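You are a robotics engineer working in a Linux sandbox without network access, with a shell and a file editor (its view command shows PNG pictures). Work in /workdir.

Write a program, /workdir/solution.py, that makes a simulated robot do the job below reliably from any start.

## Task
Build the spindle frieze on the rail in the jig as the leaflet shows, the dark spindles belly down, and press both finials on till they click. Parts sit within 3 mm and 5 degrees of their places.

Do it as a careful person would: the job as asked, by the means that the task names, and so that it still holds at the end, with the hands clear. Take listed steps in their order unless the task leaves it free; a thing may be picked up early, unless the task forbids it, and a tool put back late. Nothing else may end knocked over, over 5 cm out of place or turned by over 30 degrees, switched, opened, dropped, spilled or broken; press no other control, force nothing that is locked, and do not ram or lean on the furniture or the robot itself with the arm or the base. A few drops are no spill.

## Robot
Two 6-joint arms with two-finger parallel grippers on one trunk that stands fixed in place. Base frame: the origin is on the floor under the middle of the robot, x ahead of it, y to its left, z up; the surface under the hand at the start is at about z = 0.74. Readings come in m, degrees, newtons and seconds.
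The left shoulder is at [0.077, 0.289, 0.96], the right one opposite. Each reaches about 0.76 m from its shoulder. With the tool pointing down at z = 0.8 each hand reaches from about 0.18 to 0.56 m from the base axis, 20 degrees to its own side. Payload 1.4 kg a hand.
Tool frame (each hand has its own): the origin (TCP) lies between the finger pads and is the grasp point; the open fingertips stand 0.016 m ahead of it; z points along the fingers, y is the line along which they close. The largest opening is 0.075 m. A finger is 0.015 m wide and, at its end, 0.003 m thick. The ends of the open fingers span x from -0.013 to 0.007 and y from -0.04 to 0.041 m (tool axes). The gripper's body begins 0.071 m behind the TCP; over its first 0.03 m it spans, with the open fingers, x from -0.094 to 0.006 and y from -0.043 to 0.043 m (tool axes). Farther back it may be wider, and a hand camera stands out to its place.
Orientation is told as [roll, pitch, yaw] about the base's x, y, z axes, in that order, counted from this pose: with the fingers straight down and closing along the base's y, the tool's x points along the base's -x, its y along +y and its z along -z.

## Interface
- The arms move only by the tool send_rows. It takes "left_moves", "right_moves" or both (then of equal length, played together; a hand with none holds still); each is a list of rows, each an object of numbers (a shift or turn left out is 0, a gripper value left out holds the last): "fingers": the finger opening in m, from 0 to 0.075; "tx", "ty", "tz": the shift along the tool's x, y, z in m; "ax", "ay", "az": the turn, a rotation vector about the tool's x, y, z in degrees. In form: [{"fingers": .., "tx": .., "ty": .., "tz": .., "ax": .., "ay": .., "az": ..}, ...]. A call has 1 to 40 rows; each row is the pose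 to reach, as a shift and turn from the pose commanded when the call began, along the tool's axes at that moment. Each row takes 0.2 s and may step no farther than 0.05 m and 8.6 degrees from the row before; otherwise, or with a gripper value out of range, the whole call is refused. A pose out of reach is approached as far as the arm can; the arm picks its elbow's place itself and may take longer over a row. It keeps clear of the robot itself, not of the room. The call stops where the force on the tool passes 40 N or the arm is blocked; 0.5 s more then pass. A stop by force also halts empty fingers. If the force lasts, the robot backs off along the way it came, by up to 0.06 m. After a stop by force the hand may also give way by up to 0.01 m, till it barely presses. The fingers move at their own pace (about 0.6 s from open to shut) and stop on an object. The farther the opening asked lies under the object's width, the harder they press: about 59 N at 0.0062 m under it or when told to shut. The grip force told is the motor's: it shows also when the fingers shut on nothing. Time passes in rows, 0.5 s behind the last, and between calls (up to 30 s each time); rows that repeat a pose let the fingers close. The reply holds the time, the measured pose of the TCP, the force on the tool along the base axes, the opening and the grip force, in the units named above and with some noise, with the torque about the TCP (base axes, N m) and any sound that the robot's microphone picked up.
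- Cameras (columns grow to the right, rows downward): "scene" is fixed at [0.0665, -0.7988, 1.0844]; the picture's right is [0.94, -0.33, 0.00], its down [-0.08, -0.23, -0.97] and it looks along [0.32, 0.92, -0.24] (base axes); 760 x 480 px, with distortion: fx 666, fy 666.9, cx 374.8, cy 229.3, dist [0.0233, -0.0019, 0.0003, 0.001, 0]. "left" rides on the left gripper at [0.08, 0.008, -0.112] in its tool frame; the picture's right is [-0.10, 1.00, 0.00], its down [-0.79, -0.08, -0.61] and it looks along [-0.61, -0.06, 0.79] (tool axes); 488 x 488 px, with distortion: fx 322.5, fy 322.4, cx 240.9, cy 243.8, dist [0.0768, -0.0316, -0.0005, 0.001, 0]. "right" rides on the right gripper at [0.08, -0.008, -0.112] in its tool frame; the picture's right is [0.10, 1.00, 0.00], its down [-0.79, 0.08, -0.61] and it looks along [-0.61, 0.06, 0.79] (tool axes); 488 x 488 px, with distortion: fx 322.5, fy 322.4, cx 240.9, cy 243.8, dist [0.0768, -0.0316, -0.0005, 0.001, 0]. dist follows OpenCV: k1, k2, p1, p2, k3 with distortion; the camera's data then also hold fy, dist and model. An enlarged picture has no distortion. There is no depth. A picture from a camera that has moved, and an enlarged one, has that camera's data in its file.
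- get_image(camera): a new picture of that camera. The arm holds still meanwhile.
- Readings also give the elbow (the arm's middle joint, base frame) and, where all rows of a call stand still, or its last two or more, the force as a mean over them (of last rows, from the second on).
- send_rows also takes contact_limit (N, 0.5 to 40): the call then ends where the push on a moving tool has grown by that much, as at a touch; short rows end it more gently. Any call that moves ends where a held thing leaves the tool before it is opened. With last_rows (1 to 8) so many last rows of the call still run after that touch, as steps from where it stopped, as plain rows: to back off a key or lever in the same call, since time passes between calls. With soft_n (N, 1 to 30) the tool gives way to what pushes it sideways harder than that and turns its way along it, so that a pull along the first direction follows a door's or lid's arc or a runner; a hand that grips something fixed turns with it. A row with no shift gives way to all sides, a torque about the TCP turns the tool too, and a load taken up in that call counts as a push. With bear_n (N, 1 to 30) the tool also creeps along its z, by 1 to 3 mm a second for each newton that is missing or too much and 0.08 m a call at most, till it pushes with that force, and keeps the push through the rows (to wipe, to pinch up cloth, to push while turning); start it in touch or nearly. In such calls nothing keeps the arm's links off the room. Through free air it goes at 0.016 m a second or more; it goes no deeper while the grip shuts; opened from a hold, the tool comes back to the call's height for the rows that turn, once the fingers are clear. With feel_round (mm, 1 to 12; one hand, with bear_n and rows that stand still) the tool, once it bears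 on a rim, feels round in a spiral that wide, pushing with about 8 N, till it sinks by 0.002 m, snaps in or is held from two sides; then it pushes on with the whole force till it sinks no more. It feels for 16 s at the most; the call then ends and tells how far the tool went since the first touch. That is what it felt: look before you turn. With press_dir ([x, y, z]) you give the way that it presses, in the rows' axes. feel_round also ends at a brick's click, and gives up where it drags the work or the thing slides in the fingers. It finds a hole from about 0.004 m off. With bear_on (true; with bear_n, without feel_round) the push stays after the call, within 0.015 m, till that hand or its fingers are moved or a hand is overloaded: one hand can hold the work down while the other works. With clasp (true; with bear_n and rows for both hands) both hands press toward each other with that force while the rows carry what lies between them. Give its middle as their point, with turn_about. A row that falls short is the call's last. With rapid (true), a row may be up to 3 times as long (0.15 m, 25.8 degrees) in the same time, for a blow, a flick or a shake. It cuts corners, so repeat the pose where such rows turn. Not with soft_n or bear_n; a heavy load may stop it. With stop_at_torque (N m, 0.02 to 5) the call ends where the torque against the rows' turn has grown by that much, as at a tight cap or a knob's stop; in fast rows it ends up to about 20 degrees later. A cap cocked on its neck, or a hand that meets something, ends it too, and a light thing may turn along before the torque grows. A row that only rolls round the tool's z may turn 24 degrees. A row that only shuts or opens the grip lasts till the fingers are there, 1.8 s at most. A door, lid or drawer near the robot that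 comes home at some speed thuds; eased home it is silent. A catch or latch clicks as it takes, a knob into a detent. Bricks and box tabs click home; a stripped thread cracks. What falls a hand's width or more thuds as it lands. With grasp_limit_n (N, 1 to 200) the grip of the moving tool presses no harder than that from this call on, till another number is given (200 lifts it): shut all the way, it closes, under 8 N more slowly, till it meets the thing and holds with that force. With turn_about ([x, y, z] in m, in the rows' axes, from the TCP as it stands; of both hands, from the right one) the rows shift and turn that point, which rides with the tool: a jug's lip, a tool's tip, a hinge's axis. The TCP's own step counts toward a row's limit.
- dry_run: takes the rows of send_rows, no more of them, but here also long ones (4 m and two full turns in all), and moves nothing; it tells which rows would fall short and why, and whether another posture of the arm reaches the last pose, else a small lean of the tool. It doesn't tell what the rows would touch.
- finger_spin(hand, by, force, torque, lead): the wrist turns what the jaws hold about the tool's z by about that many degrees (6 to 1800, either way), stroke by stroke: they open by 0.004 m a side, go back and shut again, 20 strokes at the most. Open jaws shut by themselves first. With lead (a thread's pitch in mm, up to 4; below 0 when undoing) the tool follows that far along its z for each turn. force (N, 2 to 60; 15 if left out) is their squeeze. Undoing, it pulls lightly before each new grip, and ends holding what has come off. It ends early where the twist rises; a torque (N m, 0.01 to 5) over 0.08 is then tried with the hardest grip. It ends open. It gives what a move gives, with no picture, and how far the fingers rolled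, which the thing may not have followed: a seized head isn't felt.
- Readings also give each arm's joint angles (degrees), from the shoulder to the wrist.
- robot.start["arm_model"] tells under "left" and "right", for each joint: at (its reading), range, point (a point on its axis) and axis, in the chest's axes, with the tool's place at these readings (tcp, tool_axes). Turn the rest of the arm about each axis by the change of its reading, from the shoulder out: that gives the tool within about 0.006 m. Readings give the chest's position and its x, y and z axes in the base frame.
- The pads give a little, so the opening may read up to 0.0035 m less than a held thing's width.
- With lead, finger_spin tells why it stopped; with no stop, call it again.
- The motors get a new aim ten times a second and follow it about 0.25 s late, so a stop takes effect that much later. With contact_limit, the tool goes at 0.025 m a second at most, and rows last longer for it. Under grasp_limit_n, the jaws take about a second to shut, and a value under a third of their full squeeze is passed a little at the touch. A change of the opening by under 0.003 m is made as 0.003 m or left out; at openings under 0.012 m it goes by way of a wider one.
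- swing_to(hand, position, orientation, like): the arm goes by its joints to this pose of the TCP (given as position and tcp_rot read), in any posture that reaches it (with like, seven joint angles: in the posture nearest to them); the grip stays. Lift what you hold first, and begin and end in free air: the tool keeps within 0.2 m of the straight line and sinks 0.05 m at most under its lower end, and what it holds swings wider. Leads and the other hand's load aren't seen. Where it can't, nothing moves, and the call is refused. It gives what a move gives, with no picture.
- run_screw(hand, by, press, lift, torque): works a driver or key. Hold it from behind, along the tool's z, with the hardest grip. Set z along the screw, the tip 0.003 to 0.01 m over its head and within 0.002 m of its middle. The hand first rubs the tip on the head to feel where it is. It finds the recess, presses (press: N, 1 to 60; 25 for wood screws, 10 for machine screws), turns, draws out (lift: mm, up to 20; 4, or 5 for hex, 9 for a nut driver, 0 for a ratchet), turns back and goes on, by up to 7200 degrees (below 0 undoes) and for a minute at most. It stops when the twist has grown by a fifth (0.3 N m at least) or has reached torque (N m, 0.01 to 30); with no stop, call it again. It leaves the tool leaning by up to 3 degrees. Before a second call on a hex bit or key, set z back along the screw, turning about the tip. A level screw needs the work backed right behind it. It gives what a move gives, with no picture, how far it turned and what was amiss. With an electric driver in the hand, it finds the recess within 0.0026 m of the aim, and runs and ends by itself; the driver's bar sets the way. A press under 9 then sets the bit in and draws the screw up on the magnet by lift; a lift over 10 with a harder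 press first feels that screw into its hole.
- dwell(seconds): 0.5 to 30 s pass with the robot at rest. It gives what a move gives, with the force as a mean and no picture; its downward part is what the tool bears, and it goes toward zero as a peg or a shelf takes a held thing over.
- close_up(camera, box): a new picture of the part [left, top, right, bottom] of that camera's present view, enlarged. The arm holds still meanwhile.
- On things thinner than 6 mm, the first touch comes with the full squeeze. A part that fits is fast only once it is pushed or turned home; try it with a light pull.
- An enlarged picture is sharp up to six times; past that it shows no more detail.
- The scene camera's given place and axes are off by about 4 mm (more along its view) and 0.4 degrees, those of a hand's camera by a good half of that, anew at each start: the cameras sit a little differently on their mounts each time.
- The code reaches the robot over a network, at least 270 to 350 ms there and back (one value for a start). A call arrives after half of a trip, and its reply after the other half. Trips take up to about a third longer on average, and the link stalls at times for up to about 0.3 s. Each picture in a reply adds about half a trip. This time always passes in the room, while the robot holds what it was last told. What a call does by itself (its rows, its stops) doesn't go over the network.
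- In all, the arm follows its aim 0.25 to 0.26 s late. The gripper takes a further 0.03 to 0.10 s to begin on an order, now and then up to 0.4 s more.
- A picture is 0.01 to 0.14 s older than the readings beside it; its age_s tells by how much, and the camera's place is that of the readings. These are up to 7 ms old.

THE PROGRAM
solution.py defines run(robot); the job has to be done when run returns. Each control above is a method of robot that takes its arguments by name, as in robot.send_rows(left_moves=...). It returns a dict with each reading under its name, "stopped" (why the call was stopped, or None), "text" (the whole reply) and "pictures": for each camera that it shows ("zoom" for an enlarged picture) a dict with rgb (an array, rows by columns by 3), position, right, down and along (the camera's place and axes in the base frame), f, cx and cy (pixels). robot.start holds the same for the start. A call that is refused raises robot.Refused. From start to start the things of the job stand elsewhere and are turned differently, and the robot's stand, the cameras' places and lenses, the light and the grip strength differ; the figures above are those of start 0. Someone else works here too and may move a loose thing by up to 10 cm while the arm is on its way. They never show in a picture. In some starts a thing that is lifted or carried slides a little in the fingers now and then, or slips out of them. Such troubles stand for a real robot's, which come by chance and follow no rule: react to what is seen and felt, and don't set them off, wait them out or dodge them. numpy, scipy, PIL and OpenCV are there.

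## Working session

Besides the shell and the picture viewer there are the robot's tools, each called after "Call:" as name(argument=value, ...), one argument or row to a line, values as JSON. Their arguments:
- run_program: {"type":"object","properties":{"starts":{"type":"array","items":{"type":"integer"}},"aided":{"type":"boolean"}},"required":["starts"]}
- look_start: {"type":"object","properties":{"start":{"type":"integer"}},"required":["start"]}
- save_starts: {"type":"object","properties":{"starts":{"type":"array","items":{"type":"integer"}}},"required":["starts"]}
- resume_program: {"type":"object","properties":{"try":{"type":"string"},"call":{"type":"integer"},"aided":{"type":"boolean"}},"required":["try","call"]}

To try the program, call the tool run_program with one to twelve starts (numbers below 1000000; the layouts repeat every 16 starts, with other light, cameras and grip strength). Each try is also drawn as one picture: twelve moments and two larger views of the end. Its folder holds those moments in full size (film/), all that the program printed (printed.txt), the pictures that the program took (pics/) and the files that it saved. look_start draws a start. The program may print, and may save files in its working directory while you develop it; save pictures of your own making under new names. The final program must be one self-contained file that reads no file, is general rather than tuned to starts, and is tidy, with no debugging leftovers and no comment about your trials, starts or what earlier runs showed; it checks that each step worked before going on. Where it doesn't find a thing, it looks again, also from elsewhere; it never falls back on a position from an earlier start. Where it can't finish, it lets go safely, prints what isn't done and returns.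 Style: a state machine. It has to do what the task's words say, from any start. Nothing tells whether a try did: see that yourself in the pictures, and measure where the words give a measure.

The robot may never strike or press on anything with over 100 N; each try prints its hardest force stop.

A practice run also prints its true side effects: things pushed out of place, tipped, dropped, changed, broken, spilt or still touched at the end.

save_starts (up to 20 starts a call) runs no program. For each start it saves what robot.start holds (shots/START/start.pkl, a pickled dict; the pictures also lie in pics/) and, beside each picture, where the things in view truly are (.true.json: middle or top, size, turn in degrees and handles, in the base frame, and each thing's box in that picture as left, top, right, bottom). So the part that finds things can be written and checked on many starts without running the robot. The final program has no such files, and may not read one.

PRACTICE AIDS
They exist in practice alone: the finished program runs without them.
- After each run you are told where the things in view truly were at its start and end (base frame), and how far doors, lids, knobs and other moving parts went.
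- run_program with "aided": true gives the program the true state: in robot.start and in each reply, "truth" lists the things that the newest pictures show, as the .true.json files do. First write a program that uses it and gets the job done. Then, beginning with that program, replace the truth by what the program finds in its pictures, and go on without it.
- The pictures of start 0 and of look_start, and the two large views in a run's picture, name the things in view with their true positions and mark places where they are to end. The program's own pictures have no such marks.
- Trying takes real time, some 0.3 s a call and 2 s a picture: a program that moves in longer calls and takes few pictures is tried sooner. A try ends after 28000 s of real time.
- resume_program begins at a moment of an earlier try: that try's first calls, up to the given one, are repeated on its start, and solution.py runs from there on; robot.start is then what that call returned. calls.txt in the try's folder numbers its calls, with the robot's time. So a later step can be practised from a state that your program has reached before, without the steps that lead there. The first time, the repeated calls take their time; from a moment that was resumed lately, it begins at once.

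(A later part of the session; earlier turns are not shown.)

Call:
run_program(
  starts=[72,73,74,75,76,77,78,79,80,81,82,83],
  aided=true,
)

```text
start 72: the program ran to its end; ended at 736 s after 380 calls; force stops 0; side effects: none; picture: runs/041_start72/film.png
truly, at the start (base frame, m): top rail middle [0.317, 0.104, 0.751], turned -85.0 degrees; ball spindle middle [0.395, 0.365, 0.81], turned -90.0 degrees; vase spindle middle [0.34, 0.365, 0.81], turned -90.0 degrees; ball spindle middle [0.45, 0.365, 0.81], turned -90.0 degrees; vase spindle middle [0.505, 0.365, 0.81], turned -90.0 degrees; ball spindle middle [0.56, 0.365, 0.81], turned -90.0 degrees; end post middle [0.485, -0.175, 0.82], turned -90.0 degrees; end post middle [0.55, -0.175, 0.82], turned -90.0 degrees; acorn finial middle [0.366, -0.179, 0.778], turned -100.0 degrees; acorn finial middle [0.44, -0.172, 0.778], turned -96.0 degrees; brass lever middle [0.338, -0.415, 0.755], turned -90.0 degrees; steel lever middle [0.395, -0.415, 0.755], turned -90.0 degrees; copper lever middle [0.451, -0.415, 0.755], turned -90.0 degrees; cross screwdriver middle [0.33, -0.635, 0.755], turned 90.0 degrees; dead bolt middle [0.525, -0.394, 0.748], turned -90.0 degrees; latch bolt middle [0.585, -0.4, 0.747], turned -90.0 degrees
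truly, at the end (base frame, m): top rail middle [0.46, 0.095, 0.885], turned -90.0 degrees; ball spindle middle [0.46, -0.009, 0.824], turned -150.0 degrees; vase spindle middle [0.46, 0.043, 0.824], turned -150.0 degrees; ball spindle middle [0.46, 0.095, 0.824], turned -135.0 degrees; vase spindle middle [0.46, 0.147, 0.824], turned -120.0 degrees; ball spindle middle [0.46, 0.199, 0.824], turned -105.0 degrees; end post middle [0.46, 0.251, 0.834], turned 0.0 degrees; end post middle [0.46, -0.061, 0.834], turned 0.0 degrees; acorn finial middle [0.46, 0.251, 0.915], turned -39.0 degrees; acorn finial middle [0.46, -0.061, 0.915], turned -80.0 degrees; brass lever middle [0.338, -0.415, 0.755], turned -90.0 degrees; steel lever middle [0.395, -0.415, 0.755], turned -90.0 degrees; copper lever middle [0.451, -0.415, 0.755], turned -90.0 degrees; dead bolt middle [0.525, -0.394, 0.748], turned -90.0 degrees; cross screwdriver middle [0.33, -0.635, 0.755], turned 90.0 degrees; latch bolt middle [0.585, -0.4, 0.747], turned -90.0 degrees
Done: the frieze is built.
calls 380 real 868 cpu 124

start 73: the program ran to its end; ended at 689 s after 373 calls; force stops 0; side effects: none; picture: runs/041_start73/film.png
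truly, at the start (base frame, m): top rail middle [0.236, -0.009, 0.751], turned -88.0 degrees; ball spindle middle [0.295, 0.215, 0.81], turned -90.0 degrees; vase spindle middle [0.24, 0.215, 0.81], turned -90.0 degrees; ball spindle middle [0.35, 0.215, 0.81], turned -90.0 degrees; vase spindle middle [0.405, 0.215, 0.81], turned -90.0 degrees; ball spindle middle [0.46, 0.215, 0.81], turned -90.0 degrees; end post middle [0.385, -0.325, 0.82], turned -90.0 degrees; end post middle [0.45, -0.325, 0.82], turned -90.0 degrees; acorn finial middle [0.244, -0.315, 0.778], turned -89.0 degrees; acorn finial middle [0.343, -0.337, 0.778], turned -90.0 degrees; bottom rail middle [0.36, -0.055, 0.763], turned -90.0 degrees; leaflet middle [0.686, -0.161, 0.873], turned -85.0 degrees; dead bolt middle [0.425, -0.544, 0.748], turned -90.0 degrees; latch bolt middle [0.485, -0.55, 0.747], turned -90.0 degrees
truly, at the end (base frame, m): top rail middle [0.36, -0.055, 0.885], turned -90.0 degrees; ball spindle middle [0.361, -0.159, 0.824], turned -120.0 degrees; vase spindle middle [0.361, -0.107, 0.824], turned -90.0 degrees; ball spindle middle [0.36, -0.055, 0.824], turned -120.0 degrees; vase spindle middle [0.36, -0.003, 0.824], turned -120.0 degrees; ball spindle middle [0.361, 0.049, 0.824], turned -135.0 degrees; end post middle [0.361, 0.101, 0.834], turned 0.0 degrees; end post middle [0.36, -0.211, 0.834], turned 0.0 degrees; acorn finial middle [0.361, 0.101, 0.915], turned -103.0 degrees; acorn finial middle [0.36, -0.211, 0.915], turned -59.0 degrees; steel lever middle [0.295, -0.565, 0.755], turned -90.0 degrees; copper lever middle [0.351, -0.565, 0.755], turned -90.0 degrees; dead bolt middle [0.425, -0.544, 0.748], turned -90.0 degrees; latch bolt middle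 [0.485, -0.55, 0.747], turned -90.0 degrees; bottom rail middle [0.36, -0.055, 0.763], turned -90.0 degrees
truly, parts that move: lift brake lever turns from 0 (shut) to 25 (open) degrees: -0 at the start, -0 to -0 on the way, -0 at the end; lift crank wheel turns from 0 (shut) to 2880 (open) degrees: -0 at the start, -0 to -0 on the way, -0 at the end
Done: the frieze is built.
calls 373 real 867 cpu 132

start 74: the program ran to its end; ended at 663 s after 360 calls; force stops 0; side effects: none; picture: runs/041_start74/film.png
truly, at the start (base frame, m): top rail middle [0.259, 0.0, 0.751], turned 99.0 degrees; ball spindle middle [0.295, 0.265, 0.81], turned -90.0 degrees; vase spindle middle [0.24, 0.265, 0.81], turned -90.0 degrees; ball spindle middle [0.35, 0.265, 0.81], turned -90.0 degrees; vase spindle middle [0.405, 0.265, 0.81], turned -90.0 degrees; ball spindle middle [0.46, 0.265, 0.81], turned -90.0 degrees; end post middle [0.385, -0.275, 0.82], turned -90.0 degrees; end post middle [0.45, -0.275, 0.82], turned -90.0 degrees; acorn finial middle [0.259, -0.275, 0.778], turned -89.0 degrees; acorn finial middle [0.336, -0.266, 0.778], turned -83.0 degrees; bottom rail middle [0.36, -0.005, 0.763], turned -90.0 degrees; dead bolt middle [0.425, -0.494, 0.748], turned -90.0 degrees; steel lever middle [0.295, -0.515, 0.755], turned -90.0 degrees; copper lever middle [0.351, -0.515, 0.755], turned -90.0 degrees; leaflet middle [0.548, 0.006, 0.873], turned -84.0 degrees; brass lever middle [0.238, -0.515, 0.755], turned -90.0 degrees
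truly, at the end (base frame, m): top rail middle [0.36, -0.005, 0.885], turned 90.0 degrees; ball spindle middle [0.36, -0.109, 0.824], turned -135.0 degrees; vase spindle middle [0.36, -0.057, 0.824], turned -165.0 degrees; ball spindle middle [0.361, -0.005, 0.824], turned -135.0 degrees; vase spindle middle [0.36, 0.047, 0.824], turned -135.0 degrees; ball spindle middle [0.361, 0.099, 0.824], turned -120.0 degrees; end post middle [0.361, 0.151, 0.834], turned 0.0 degrees; end post middle [0.36, -0.161, 0.834], turned 0.0 degrees; acorn finial middle [0.361, 0.151, 0.915], turned -46.0 degrees; acorn finial middle [0.36, -0.162, 0.915], turned -52.0 degrees; steel lever middle [0.295, -0.515, 0.755], turned -90.0 degrees; brass lever middle [0.238, -0.515, 0.755], turned -90.0 degrees; copper lever middle [0.351, -0.515, 0.755], turned -90.0 degrees; dead bolt middle [0.425, -0.494, 0.748], turned -90.0 degrees; latch bolt middle [0.485, -0.5, 0.747], turned -90.0 degrees; bottom rail middle [0.36, -0.005, 0.763], turned -90.0 degrees
truly, parts that move: lift crank wheel turns from 0 (shut) to 2880 (open) degrees: -0 at the start, -0 to -0 on the way, -0 at the end
Done: the frieze is built.
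calls 360 real 815 cpu 123

start 75: the program ran to its end; ended at 706 s after 372 calls; force stops 0; side effects: none; picture: runs/041_start75/film.png
truly, at the start (base frame, m): top rail middle [0.232, 0.073, 0.751], turned -79.0 degrees; ball spindle middle [0.295, 0.365, 0.81], turned -90.0 degrees; vase spindle middle [0.24, 0.365, 0.81], turned -90.0 degrees; ball spindle middle [0.35, 0.365, 0.81], turned -90.0 degrees; vase spindle middle [0.405, 0.365, 0.81], turned -90.0 degrees; ball spindle middle [0.46, 0.365, 0.81], turned -90.0 degrees; end post middle [0.385, -0.175, 0.82], turned -90.0 degrees; end post middle [0.45, -0.175, 0.82], turned -90.0 degrees; acorn finial middle [0.255, -0.171, 0.778], turned -98.0 degrees; acorn finial middle [0.33, -0.183, 0.778], turned -85.0 degrees; bottom rail middle [0.36, 0.095, 0.763], turned -90.0 degrees; lift crank wheel middle [0.23, 0.81, 1.017], turned to -0.0 degrees (shut 0.0, open 2880.0); lift brake lever middle [0.409, 0.865, 0.805], turned to -0.0 degrees (shut 0.0, open 25.0); leaflet middle [0.696, 0.051, 0.873], turned -84.0 degrees
truly, at the end (base frame, m): top rail middle [0.36, 0.095, 0.885], turned -90.0 degrees; ball spindle middle [0.36, -0.009, 0.824], turned -150.0 degrees; vase spindle middle [0.36, 0.043, 0.824], turned -120.0 degrees; ball spindle middle [0.359, 0.095, 0.824], turned -135.0 degrees; vase spindle middle [0.36, 0.147, 0.824], turned -120.0 degrees; ball spindle middle [0.361, 0.199, 0.824], turned -105.0 degrees; end post middle [0.36, 0.251, 0.834], turned 0.0 degrees; end post middle [0.359, -0.061, 0.834], turned 0.0 degrees; acorn finial middle [0.359, -0.061, 0.915], turned -68.0 degrees; acorn finial middle [0.36, 0.251, 0.915], turned -38.0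 degrees; steel lever middle [0.295, -0.415, 0.755], turned -90.0 degrees; brass lever middle [0.238, -0.415, 0.755], turned -90.0 degrees; copper lever middle [0.351, -0.415, 0.755], turned -90.0 degrees; dead bolt middle [0.425, -0.394, 0.748], turned -90.0 degrees; latch bolt middle [0.485, -0.4, 0.747], turned -90.0 degrees; bottom rail middle [0.36, 0.095, 0.763], turned -90.0 degrees
truly, parts that move: lift crank wheel turns from 0 (shut) to 2880 (open) degrees: -0 at the start, -0 to -0 on the way, -0 at the end; lift brake lever turns from 0 (shut) to 25 (open) degrees: -0 at the start, -0 to -0 on the way, -0 at the end
Done: the frieze is built.
calls 372 real 887 cpu 138

start 76: the program ran to its end; ended at 730 s after 398 calls; force stops 0; side effects: none; picture: runs/041_start76/film.png
truly, at the start (base frame, m): top rail middle [0.277, 0.127, 0.751], turned -85.0 degrees; ball spindle middle [0.345, 0.365, 0.81], turned -90.0 degrees; vase spindle middle [0.29, 0.365, 0.81], turned -90.0 degrees; ball spindle middle [0.4, 0.365, 0.81], turned -90.0 degrees; vase spindle middle [0.455, 0.365, 0.81], turned -90.0 degrees; ball spindle middle [0.51, 0.365, 0.81], turned -90.0 degrees; end post middle [0.435, -0.175, 0.82], turned -90.0 degrees; end post middle [0.5, -0.175, 0.82], turned -90.0 degrees; acorn finial middle [0.321, -0.168, 0.778], turned -102.0 degrees; acorn finial middle [0.37, -0.17, 0.778], turned -81.0 degrees; bottom rail middle [0.41, 0.095, 0.763], turned -90.0 degrees; leaflet middle [0.691, 0.19, 0.873], turned -94.0 degrees; brass lever middle [0.288, -0.415, 0.755], turned -90.0 degrees; steel lever middle [0.345, -0.415, 0.755], turned -90.0 degrees; dead bolt middle [0.475, -0.394, 0.748], turned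 -90.0 degrees
truly, at the end (base frame, m): top rail middle [0.41, 0.094, 0.885], turned -90.0 degrees; ball spindle middle [0.409, -0.009, 0.824], turned -150.0 degrees; vase spindle middle [0.409, 0.043, 0.824], turned -150.0 degrees; ball spindle middle [0.409, 0.094, 0.824], turned -135.0 degrees; vase spindle middle [0.409, 0.147, 0.824], turned -120.0 degrees; ball spindle middle [0.41, 0.198, 0.824], turned -105.0 degrees; end post middle [0.409, 0.251, 0.834], turned 0.0 degrees; end post middle [0.41, -0.061, 0.834], turned 0.0 degrees; acorn finial middle [0.409, 0.251, 0.915], turned -41.0 degrees; acorn finial middle [0.41, -0.061, 0.915], turned -68.0 degrees; brass lever middle [0.288, -0.415, 0.755], turned -90.0 degrees; steel lever middle [0.345, -0.415, 0.755], turned -90.0 degrees; copper lever middle [0.401, -0.415, 0.755], turned -90.0 degrees; dead bolt middle [0.475, -0.394, 0.748], turned -90.0 degrees; latch bolt middle [0.535, -0.4, 0.747], turned -90.0 degrees; bottom rail middle [0.41, 0.095, 0.763], turned -90.0 degrees
Done: the frieze is built.
calls 398 real 869 cpu 128

start 77: the program ran to its end; ended at 666 s after 364 calls; force stops 0; side effects: none; picture: runs/041_start77/film.png
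truly, at the start (base frame, m): top rail middle [0.333, -0.147, 0.751], turned -104.0 degrees; ball spindle middle [0.395, 0.165, 0.81], turned -90.0 degrees; vase spindle middle [0.34, 0.165, 0.81], turned -90.0 degrees; ball spindle middle [0.45, 0.165, 0.81], turned -90.0 degrees; vase spindle middle [0.505, 0.165, 0.81], turned -90.0 degrees; ball spindle middle [0.56, 0.165, 0.81], turned -90.0 degrees; end post middle [0.485, -0.375, 0.82], turned -90.0 degrees; end post middle [0.55, -0.375, 0.82], turned -90.0 degrees; acorn finial middle [0.341, -0.386, 0.778], turned -88.0 degrees; acorn finial middle [0.394, -0.374, 0.778], turned -84.0 degrees; lift crank wheel middle [0.33, 0.61, 1.017], turned to -0.0 degrees (shut 0.0, open 2880.0); brass lever middle [0.338, -0.615, 0.755], turned -90.0 degrees; steel lever middle [0.395, -0.615, 0.755], turned -90.0 degrees; copper lever middle [0.451, -0.615, 0.755], turned -90.0 degrees; lift brake lever middle [0.509, 0.665, 0.805], turned to -0.0 degrees (shut 0.0, open 25.0); dead bolt middle [0.525, -0.594, 0.748], turned -90.0 degrees
truly, at the end (base frame, m): top rail middle [0.46, -0.105, 0.885], turned -90.0 degrees; ball spindle middle [0.46, -0.209, 0.824], turned -149.0 degrees; vase spindle middle [0.46, -0.157, 0.824], turned -135.0 degrees; ball spindle middle [0.46, -0.105, 0.824], turned -120.0 degrees; vase spindle middle [0.46, -0.053, 0.824], turned -120.0 degrees; ball spindle middle [0.46, -0.001, 0.824], turned -120.0 degrees; end post middle [0.46, 0.051, 0.834], turned 0.0 degrees; end post middle [0.46, -0.261, 0.834], turned 0.0 degrees; acorn finial middle [0.46, 0.051, 0.915], turned -27.0 degrees; acorn finial middle [0.46, -0.261, 0.915], turned -70.0 degrees; lift crank wheel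 middle [0.33, 0.61, 1.017], turned to -0.0 degrees (shut 0.0, open 2880.0); brass lever middle [0.338, -0.615, 0.755], turned -90.0 degrees; steel lever middle [0.395, -0.615, 0.755], turned -90.0 degrees; bottom rail middle [0.46, -0.105, 0.763], turned -90.0 degrees; copper lever middle [0.451, -0.615, 0.755], turned -90.0 degrees; dead bolt middle [0.525, -0.594, 0.748], turned -90.0 degrees
truly, parts that move: lift crank wheel turns from 0 (shut) to 2880 (open) degrees: -0 at the start, -0 to -0 on the way, -0 at the end; lift brake lever turns from 0 (shut) to 25 (open) degrees: -0 at the start, -0 to -0 on the way, -0 at the end
Done: the frieze is built.
calls 364 real 842 cpu 127

start 78: the program ran to its end; ended at 700 s after 377 calls; force stops 0; side effects: none; picture: runs/041_start78/film.png
truly, at the start (base frame, m): top rail middle [0.372, 0.031, 0.751], turned -92.0 degrees; ball spindle middle [0.445, 0.315, 0.81], turned -90.0 degrees; vase spindle middle [0.39, 0.315, 0.81], turned -90.0 degrees; ball spindle middle [0.5, 0.315, 0.81], turned -90.0 degrees; vase spindle middle [0.555, 0.315, 0.81], turned -90.0 degrees; ball spindle middle [0.61, 0.315, 0.81], turned -90.0 degrees; end post middle [0.535, -0.225, 0.82], turned -90.0 degrees; end post middle [0.6, -0.225, 0.82], turned -90.0 degrees; acorn finial middle [0.42, -0.217, 0.778], turned -93.0 degrees; acorn finial middle [0.479, -0.228, 0.778], turned -87.0 degrees; lift crank wheel middle [0.38, 0.76, 1.017], turned to -0.0 degrees (shut 0.0, open 2880.0); bottom rail middle [0.51, 0.045, 0.763], turned -90.0 degrees
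truly, at the end (base frame, m): top rail middle [0.51, 0.045, 0.885], turned -90.0 degrees; ball spindle middle [0.509, -0.059, 0.824], turned -135.0 degrees; vase spindle middle [0.509, -0.007, 0.824], turned -135.0 degrees; ball spindle middle [0.509, 0.045, 0.824], turned -120.0 degrees; vase spindle middle [0.509, 0.097, 0.824], turned -120.0 degrees; ball spindle middle [0.509, 0.149, 0.824], turned -105.0 degrees; end post middle [0.51, 0.201, 0.834], turned 0.0 degrees; end post middle [0.51, -0.111, 0.834], turned -90.0 degrees; acorn finial middle [0.51, 0.201, 0.915], turned -48.0 degrees; acorn finial middle [0.509, -0.111, 0.915], turned -86.0 degrees; brass lever middle [0.388, -0.465, 0.755], turned -90.0 degrees; steel lever middle [0.445, -0.465, 0.755], turned -90.0 degrees; copper lever middle [0.501, -0.465, 0.755], turned -90.0 degrees; dead bolt middle [0.575, -0.444, 0.748], turned -90.0 degrees; lift crank wheel middle [0.38, 0.76, 1.017], turned to -0.0 degrees (shut 0.0, open 2880.0); cross screwdriver middle [0.38, -0.685, 0.755], turned 90.0 degrees
truly, parts that move: lift crank wheel turns from 0 (shut) to 2880 (open) degrees: -0 at the start, -0 to -0 on the way, -0 at the end
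Done: the frieze is built.
calls 377 real 849 cpu 125

start 79: the program ran to its end; ended at 998 s after 513 calls; force stops 0; side effects: none; picture: runs/041_start79/film.png
truly, at the start (base frame, m): top rail middle [0.379, -0.025, 0.751], turned -98.0 degrees; ball spindle middle [0.445, 0.265, 0.81], turned -90.0 degrees; vase spindle middle [0.39, 0.265, 0.81], turned -90.0 degrees; ball spindle middle [0.5, 0.265, 0.81], turned -90.0 degrees; vase spindle middle [0.555, 0.265, 0.81], turned -90.0 degrees; ball spindle middle [0.61, 0.265, 0.81], turned -90.0 degrees; end post middle [0.535, -0.275, 0.82], turned -90.0 degrees; end post middle [0.6, -0.275, 0.82], turned -90.0 degrees; acorn finial middle [0.401, -0.27, 0.778], turned -85.0 degrees; acorn finial middle [0.489, -0.267, 0.778], turned -90.0 degrees; lift crank wheel middle [0.38, 0.71, 1.017], turned to -0.0 degrees (shut 0.0, open 2880.0); brass lever middle [0.388, -0.515, 0.755], turned -90.0 degrees; steel lever middle [0.445, -0.515, 0.755], turned -90.0 degrees; copper lever middle [0.501, -0.515, 0.755], turned -90.0 degrees; cross screwdriver middle [0.38, -0.735, 0.755], turned 90.0 degrees; dead bolt middle [0.575, -0.494, 0.748], turned -90.0 degrees
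truly, at the end (base frame, m): top rail middle [0.51, -0.005, 0.885], turned 90.0 degrees; ball spindle middle [0.51, -0.109, 0.824], turned -120.0 degrees; vase spindle middle [0.51, -0.057, 0.824], turned -149.0 degrees; ball spindle middle [0.51, -0.005, 0.824], turned -120.0 degrees; vase spindle middle [0.51, 0.047, 0.824], turned -135.0 degrees; ball spindle middle [0.51, 0.099, 0.824], turned -120.0 degrees; end post middle [0.51, 0.151, 0.834], turned -90.0 degrees; end post middle [0.51, -0.161, 0.834], turned 0.0 degrees; acorn finial middle [0.51, 0.151, 0.915], turned -38.0 degrees; acorn finial middle [0.51, -0.161, 0.915], turned -76.0 degrees; brass lever middle [0.388, -0.515, 0.755], turned -90.0 degrees; steel lever middle [0.445, -0.515, 0.755], turned -90.0 degrees; lift crank wheel middle [0.38, 0.71, 1.017], turned to -0.0 degrees (shut 0.0, open 2880.0); copper lever middle [0.501, -0.515, 0.755], turned -90.0 degrees; dead bolt middle [0.575, -0.494, 0.748], turned -90.0 degrees
truly, parts that move: lift crank wheel turns from 0 (shut) to 2880 (open) degrees: -0 at the start, -0 to -0 on the way, -0 at the end
Done: the frieze is built.
calls 513 real 1098 cpu 192

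start 80: the program ran to its end; ended at 657 s after 335 calls; force stops 0; side effects: none; picture: runs/041_start80/film.png
truly, at the start (base frame, m): top rail middle [0.291, 0.031, 0.751], turned 96.0 degrees; ball spindle middle [0.345, 0.265, 0.81], turned -90.0 degrees; vase spindle middle [0.29, 0.265, 0.81], turned -90.0 degrees; ball spindle middle [0.4, 0.265, 0.81], turned -90.0 degrees; vase spindle middle [0.455, 0.265, 0.81], turned -90.0 degrees; end post middle [0.435, -0.275, 0.82], turned -90.0 degrees; end post middle [0.5, -0.275, 0.82], turned -90.0 degrees; acorn finial middle [0.309, -0.281, 0.778], turned -87.0 degrees; acorn finial middle [0.38, -0.269, 0.778], turned -103.0 degrees; bottom rail middle [0.41, -0.005, 0.763], turned -90.0 degrees; leaflet middle [0.666, -0.064, 0.873], turned -88.0 degrees; lift brake lever middle [0.459, 0.765, 0.805], turned to -0.0 degrees (shut 0.0, open 25.0); dead bolt middle [0.475, -0.494, 0.748], turned -90.0 degrees; steel lever middle [0.345, -0.515, 0.755], turned -90.0 degrees; copper lever middle [0.401, -0.515, 0.755], turned -90.0 degrees
truly, at the end (base frame, m): top rail middle [0.409, -0.005, 0.885], turned 90.0 degrees; ball spindle middle [0.41, -0.109, 0.824], turned -120.0 degrees; vase spindle middle [0.41, -0.057, 0.824], turned -120.0 degrees; ball spindle middle [0.409, -0.005, 0.824], turned -135.0 degrees; vase spindle middle [0.409, 0.047, 0.824], turned -135.0 degrees; ball spindle middle [0.41, 0.099, 0.824], turned -120.0 degrees; end post middle [0.41, 0.151, 0.834], turned 0.0 degrees; end post middle [0.41, -0.161, 0.834], turned 0.0 degrees; acorn finial middle [0.41, 0.151, 0.915], turned -55.0 degrees; acorn finial middle [0.41, -0.161, 0.915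], turned -99.0 degrees; brass lever middle [0.288, -0.515, 0.755], turned -90.0 degrees; steel lever middle [0.345, -0.515, 0.755], turned -90.0 degrees; copper lever middle [0.401, -0.515, 0.755], turned -90.0 degrees; dead bolt middle [0.475, -0.494, 0.748], turned -90.0 degrees; latch bolt middle [0.535, -0.5, 0.747], turned -90.0 degrees
truly, parts that move: lift brake lever turns from 0 (shut) to 25 (open) degrees: -0 at the start, -0 to -0 on the way, -0 at the end; lift crank wheel turns from 0 (shut) to 2880 (open) degrees: -0 at the start, -0 to -0 on the way, -0 at the end
Done: the frieze is built.
calls 335 real 802 cpu 121

start 81: the program ran to its end; ended at 703 s after 376 calls; force stops 0; side effects: none; picture: runs/041_start81/film.png
truly, at the start (base frame, m): top rail middle [0.357, -0.05, 0.751], turned 89.0 degrees; ball spindle middle [0.395, 0.265, 0.81], turned -90.0 degrees; vase spindle middle [0.34, 0.265, 0.81], turned -90.0 degrees; ball spindle middle [0.45, 0.265, 0.81], turned -90.0 degrees; vase spindle middle [0.505, 0.265, 0.81], turned -90.0 degrees; ball spindle middle [0.56, 0.265, 0.81], turned -90.0 degrees; end post middle [0.485, -0.275, 0.82], turned -90.0 degrees; end post middle [0.55, -0.275, 0.82], turned -90.0 degrees; acorn finial middle [0.347, -0.28, 0.778], turned -102.0 degrees; acorn finial middle [0.414, -0.281, 0.778], turned -87.0 degrees; bottom rail middle [0.46, -0.005, 0.763], turned -90.0 degrees
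truly, at the end (base frame, m): top rail middle [0.459, -0.005, 0.885], turned 90.0 degrees; ball spindle middle [0.459, -0.109, 0.824], turned -135.0 degrees; vase spindle middle [0.459, -0.056, 0.824], turned -135.0 degrees; ball spindle middle [0.459, -0.005, 0.824], turned -120.0 degrees; vase spindle middle [0.459, 0.047, 0.824], turned -135.0 degrees; ball spindle middle [0.459, 0.099, 0.824], turned -120.0 degrees; end post middle [0.459, 0.151, 0.834], turned -91.0 degrees; end post middle [0.459, -0.161, 0.834], turned 0.0 degrees; acorn finial middle [0.459, 0.151, 0.915], turned -56.0 degrees; acorn finial middle [0.459, -0.161, 0.915], turned -95.0 degrees; brass lever middle [0.338, -0.515, 0.755], turned -90.0 degrees; steel lever middle [0.395, -0.515, 0.755], turned -90.0 degrees; copper lever middle [0.451, -0.515, 0.755], turned -90.0 degrees; lift crank wheel middle [0.33, 0.71, 1.017], turned to -0.0 degrees (shut 0.0, open 2880.0); dead bolt middle [0.525, -0.494, 0.748], turned -90.0 degrees; latch bolt middle [0.585, -0.5, 0.747], turned -90.0 degrees
truly, parts that move: lift crank wheel turns from 0 (shut) to 2880 (open) degrees: -0 at the start, -0 to -0 on the way, -0 at the end
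Done: the frieze is built.
calls 376 real 882 cpu 134

start 82: the program ran to its end; ended at 913 s after 474 calls; force stops 0; side effects: none; picture: runs/041_start82/film.png
truly, at the start (base frame, m): top rail middle [0.394, -0.03, 0.751], turned -100.0 degrees; ball spindle middle [0.445, 0.215, 0.81], turned -90.0 degrees; vase spindle middle [0.39, 0.215, 0.81], turned -90.0 degrees; ball spindle middle [0.5, 0.215, 0.81], turned -90.0 degrees; vase spindle middle [0.555, 0.215, 0.81], turned -90.0 degrees; ball spindle middle [0.61, 0.215, 0.81], turned -90.0 degrees; end post middle [0.535, -0.325, 0.82], turned -90.0 degrees; end post middle [0.6, -0.325, 0.82], turned -90.0 degrees; acorn finial middle [0.409, -0.324, 0.778], turned -113.0 degrees; acorn finial middle [0.488, -0.333, 0.778], turned -84.0 degrees; lift crank wheel middle [0.38, 0.66, 1.017], turned to -0.0 degrees (shut 0.0, open 2880.0); bottom rail middle [0.51, -0.055, 0.763], turned -90.0 degrees; lift brake lever middle [0.559, 0.715, 0.805], turned to -0.0 degrees (shut 0.0, open 25.0)
truly, at the end (base frame, m): top rail middle [0.511, -0.055, 0.885], turned 90.0 degrees; ball spindle middle [0.511, -0.159, 0.824], turned -120.0 degrees; vase spindle middle [0.511, -0.107, 0.824], turned -136.0 degrees; ball spindle middle [0.51, -0.056, 0.824], turned -105.0 degrees; vase spindle middle [0.511, -0.003, 0.824], turned -90.0 degrees; ball spindle middle [0.511, 0.049, 0.824], turned -105.0 degrees; end post middle [0.511, 0.101, 0.834], turned -90.0 degrees; end post middle [0.511, -0.211, 0.834], turned -90.0 degrees; acorn finial middle [0.511, -0.211, 0.915], turned -98.0 degrees; acorn finial middle [0.511, 0.101, 0.915], turned -36.0 degrees; lift crank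 wheel middle [0.38, 0.66, 1.017], turned to -0.0 degrees (shut 0.0, open 2880.0); brass lever middle [0.388, -0.565, 0.755], turned -90.0 degrees; steel lever middle [0.445, -0.565, 0.755], turned -90.0 degrees; copper lever middle [0.501, -0.565, 0.755], turned -90.0 degrees; dead bolt middle [0.575, -0.544, 0.748], turned -90.0 degrees
truly, parts that move: lift crank wheel turns from 0 (shut) to 2880 (open) degrees: -0 at the start, -0 to -0 on the way, -0 at the end; lift brake lever turns from 0 (shut) to 25 (open) degrees: -0 at the start, -0 to -0 on the way, -0 at the end
Done: the frieze is built.
calls 474 real 1026 cpu 172

start 83: the program ran to its end; ended at 1011 s after 507 calls; force stops 0; side effects: none; picture: runs/041_start83/film.png
truly, at the start (base frame, m): top rail middle [0.425, -0.03, 0.751], turned 82.0 degrees; ball spindle middle [0.445, 0.215, 0.81], turned -90.0 degrees; vase spindle middle [0.39, 0.215, 0.81], turned -90.0 degrees; ball spindle middle [0.5, 0.215, 0.81], turned -90.0 degrees; vase spindle middle [0.555, 0.215, 0.81], turned -90.0 degrees; ball spindle middle [0.61, 0.215, 0.81], turned -90.0 degrees; end post middle [0.535, -0.325, 0.82], turned -90.0 degrees; end post middle [0.6, -0.325, 0.82], turned -90.0 degrees; acorn finial middle [0.422, -0.333, 0.778], turned -87.0 degrees; acorn finial middle [0.491, -0.329, 0.778], turned -84.0 degrees; bottom rail middle [0.51, -0.055, 0.763], turned -90.0 degrees
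truly, at the end (base frame, m): top rail middle [0.51, -0.055, 0.885], turned -90.0 degrees; ball spindle middle [0.51, -0.159, 0.824], turned -120.0 degrees; vase spindle middle [0.51, -0.107, 0.824], turned -148.0 degrees; ball spindle middle [0.51, -0.055, 0.824], turned -119.0 degrees; vase spindle middle [0.51, -0.003, 0.824], turned -91.0 degrees; ball spindle middle [0.51, 0.049, 0.824], turned -135.0 degrees; end post middle [0.51, 0.101, 0.834], turned -90.0 degrees; end post middle [0.51, -0.211, 0.834], turned -90.0 degrees; acorn finial middle [0.51, 0.101, 0.915], turned -49.0 degrees; acorn finial middle [0.51, -0.211, 0.915], turned -68.0 degrees; brass lever middle [0.388, -0.565, 0.755], turned -90.0 degrees; steel lever middle [0.445, -0.565, 0.755], turned -90.0 degrees; copper lever middle [0.501, -0.565, 0.755], turned -90.0 degrees; dead bolt middle [0.575, -0.544, 0.748], turned -90.0 degrees
truly, parts that move: lift crank wheel turns from 0 (shut) to 2880 (open) degrees: -0 at the start, -0 to -0 on the way, -0 at the end
Done: the frieze is built.
calls 507 real 1113 cpu 197
```

```bash
cd /workdir; ls; ls dev src; cat dev/build.sh
```

```text
dev
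pics
runs
shots
solution.py
solution_final_v1.py.txt
src
src_old0
src_old1
src_old2
src_old3
src_old4
src_old5
start0
dev:
ba.py
bench0.py
bench1.py
build.sh
debug_tail.py
e1.py
e2.py
e3.py
e30.py
e31.py
e32.py
ed.py
err.pkl
flip.py
flip.sh
geo.pkl
kin.py
lib.py
moves.py
odd.py
poses.pkl
raw.py
resume.py
sheet.py
stats.py
sum.sh
t1.py
t10.py
t11.py
t12.py
t13.py
t14.py
t15.py
t16.py
t17.py
t18.py
t19.py
t2.py
t20.py
t21.py
t22.py
t23.py
t24.py
t25.py
t26.py
t27.py
t3.py
t4.py
t40.py
t41.py
t42.py
t43.py
t44.py
t5.py
t50.py
t51.py
t52.py
t53.py
t54.py
t55.py
t56.py
t57.py
t58.py
t6.py
t7.py
t8.py
t9.py
tor.sh
torture.py
tr.sh
x.py
x10.py
x11.py
x20.py
x_base.py
x_drag.py
x_flip.py
x_lie.py
x_tor.py
x_views.py

src:
a_geometry.py
b_bench.py
c_vision.py
d_arm.py
e_plan.py
f_bench.py
g_job.py
#!/bin/bash
cd /workdir
python3 - <<'P'
import glob
open('solution.py','w').write('\n\n\n'.join(open(f).read().strip('\n') for f in sorted(glob.glob('src/[a-z]_*.py')))+'\n')
P
if [ "$1" != final ]; then cat dev/debug_tail.py >> solution.py; fi
python3 -c "import ast;ast.parse(open('solution.py').read())" && wc -l solution.py
```

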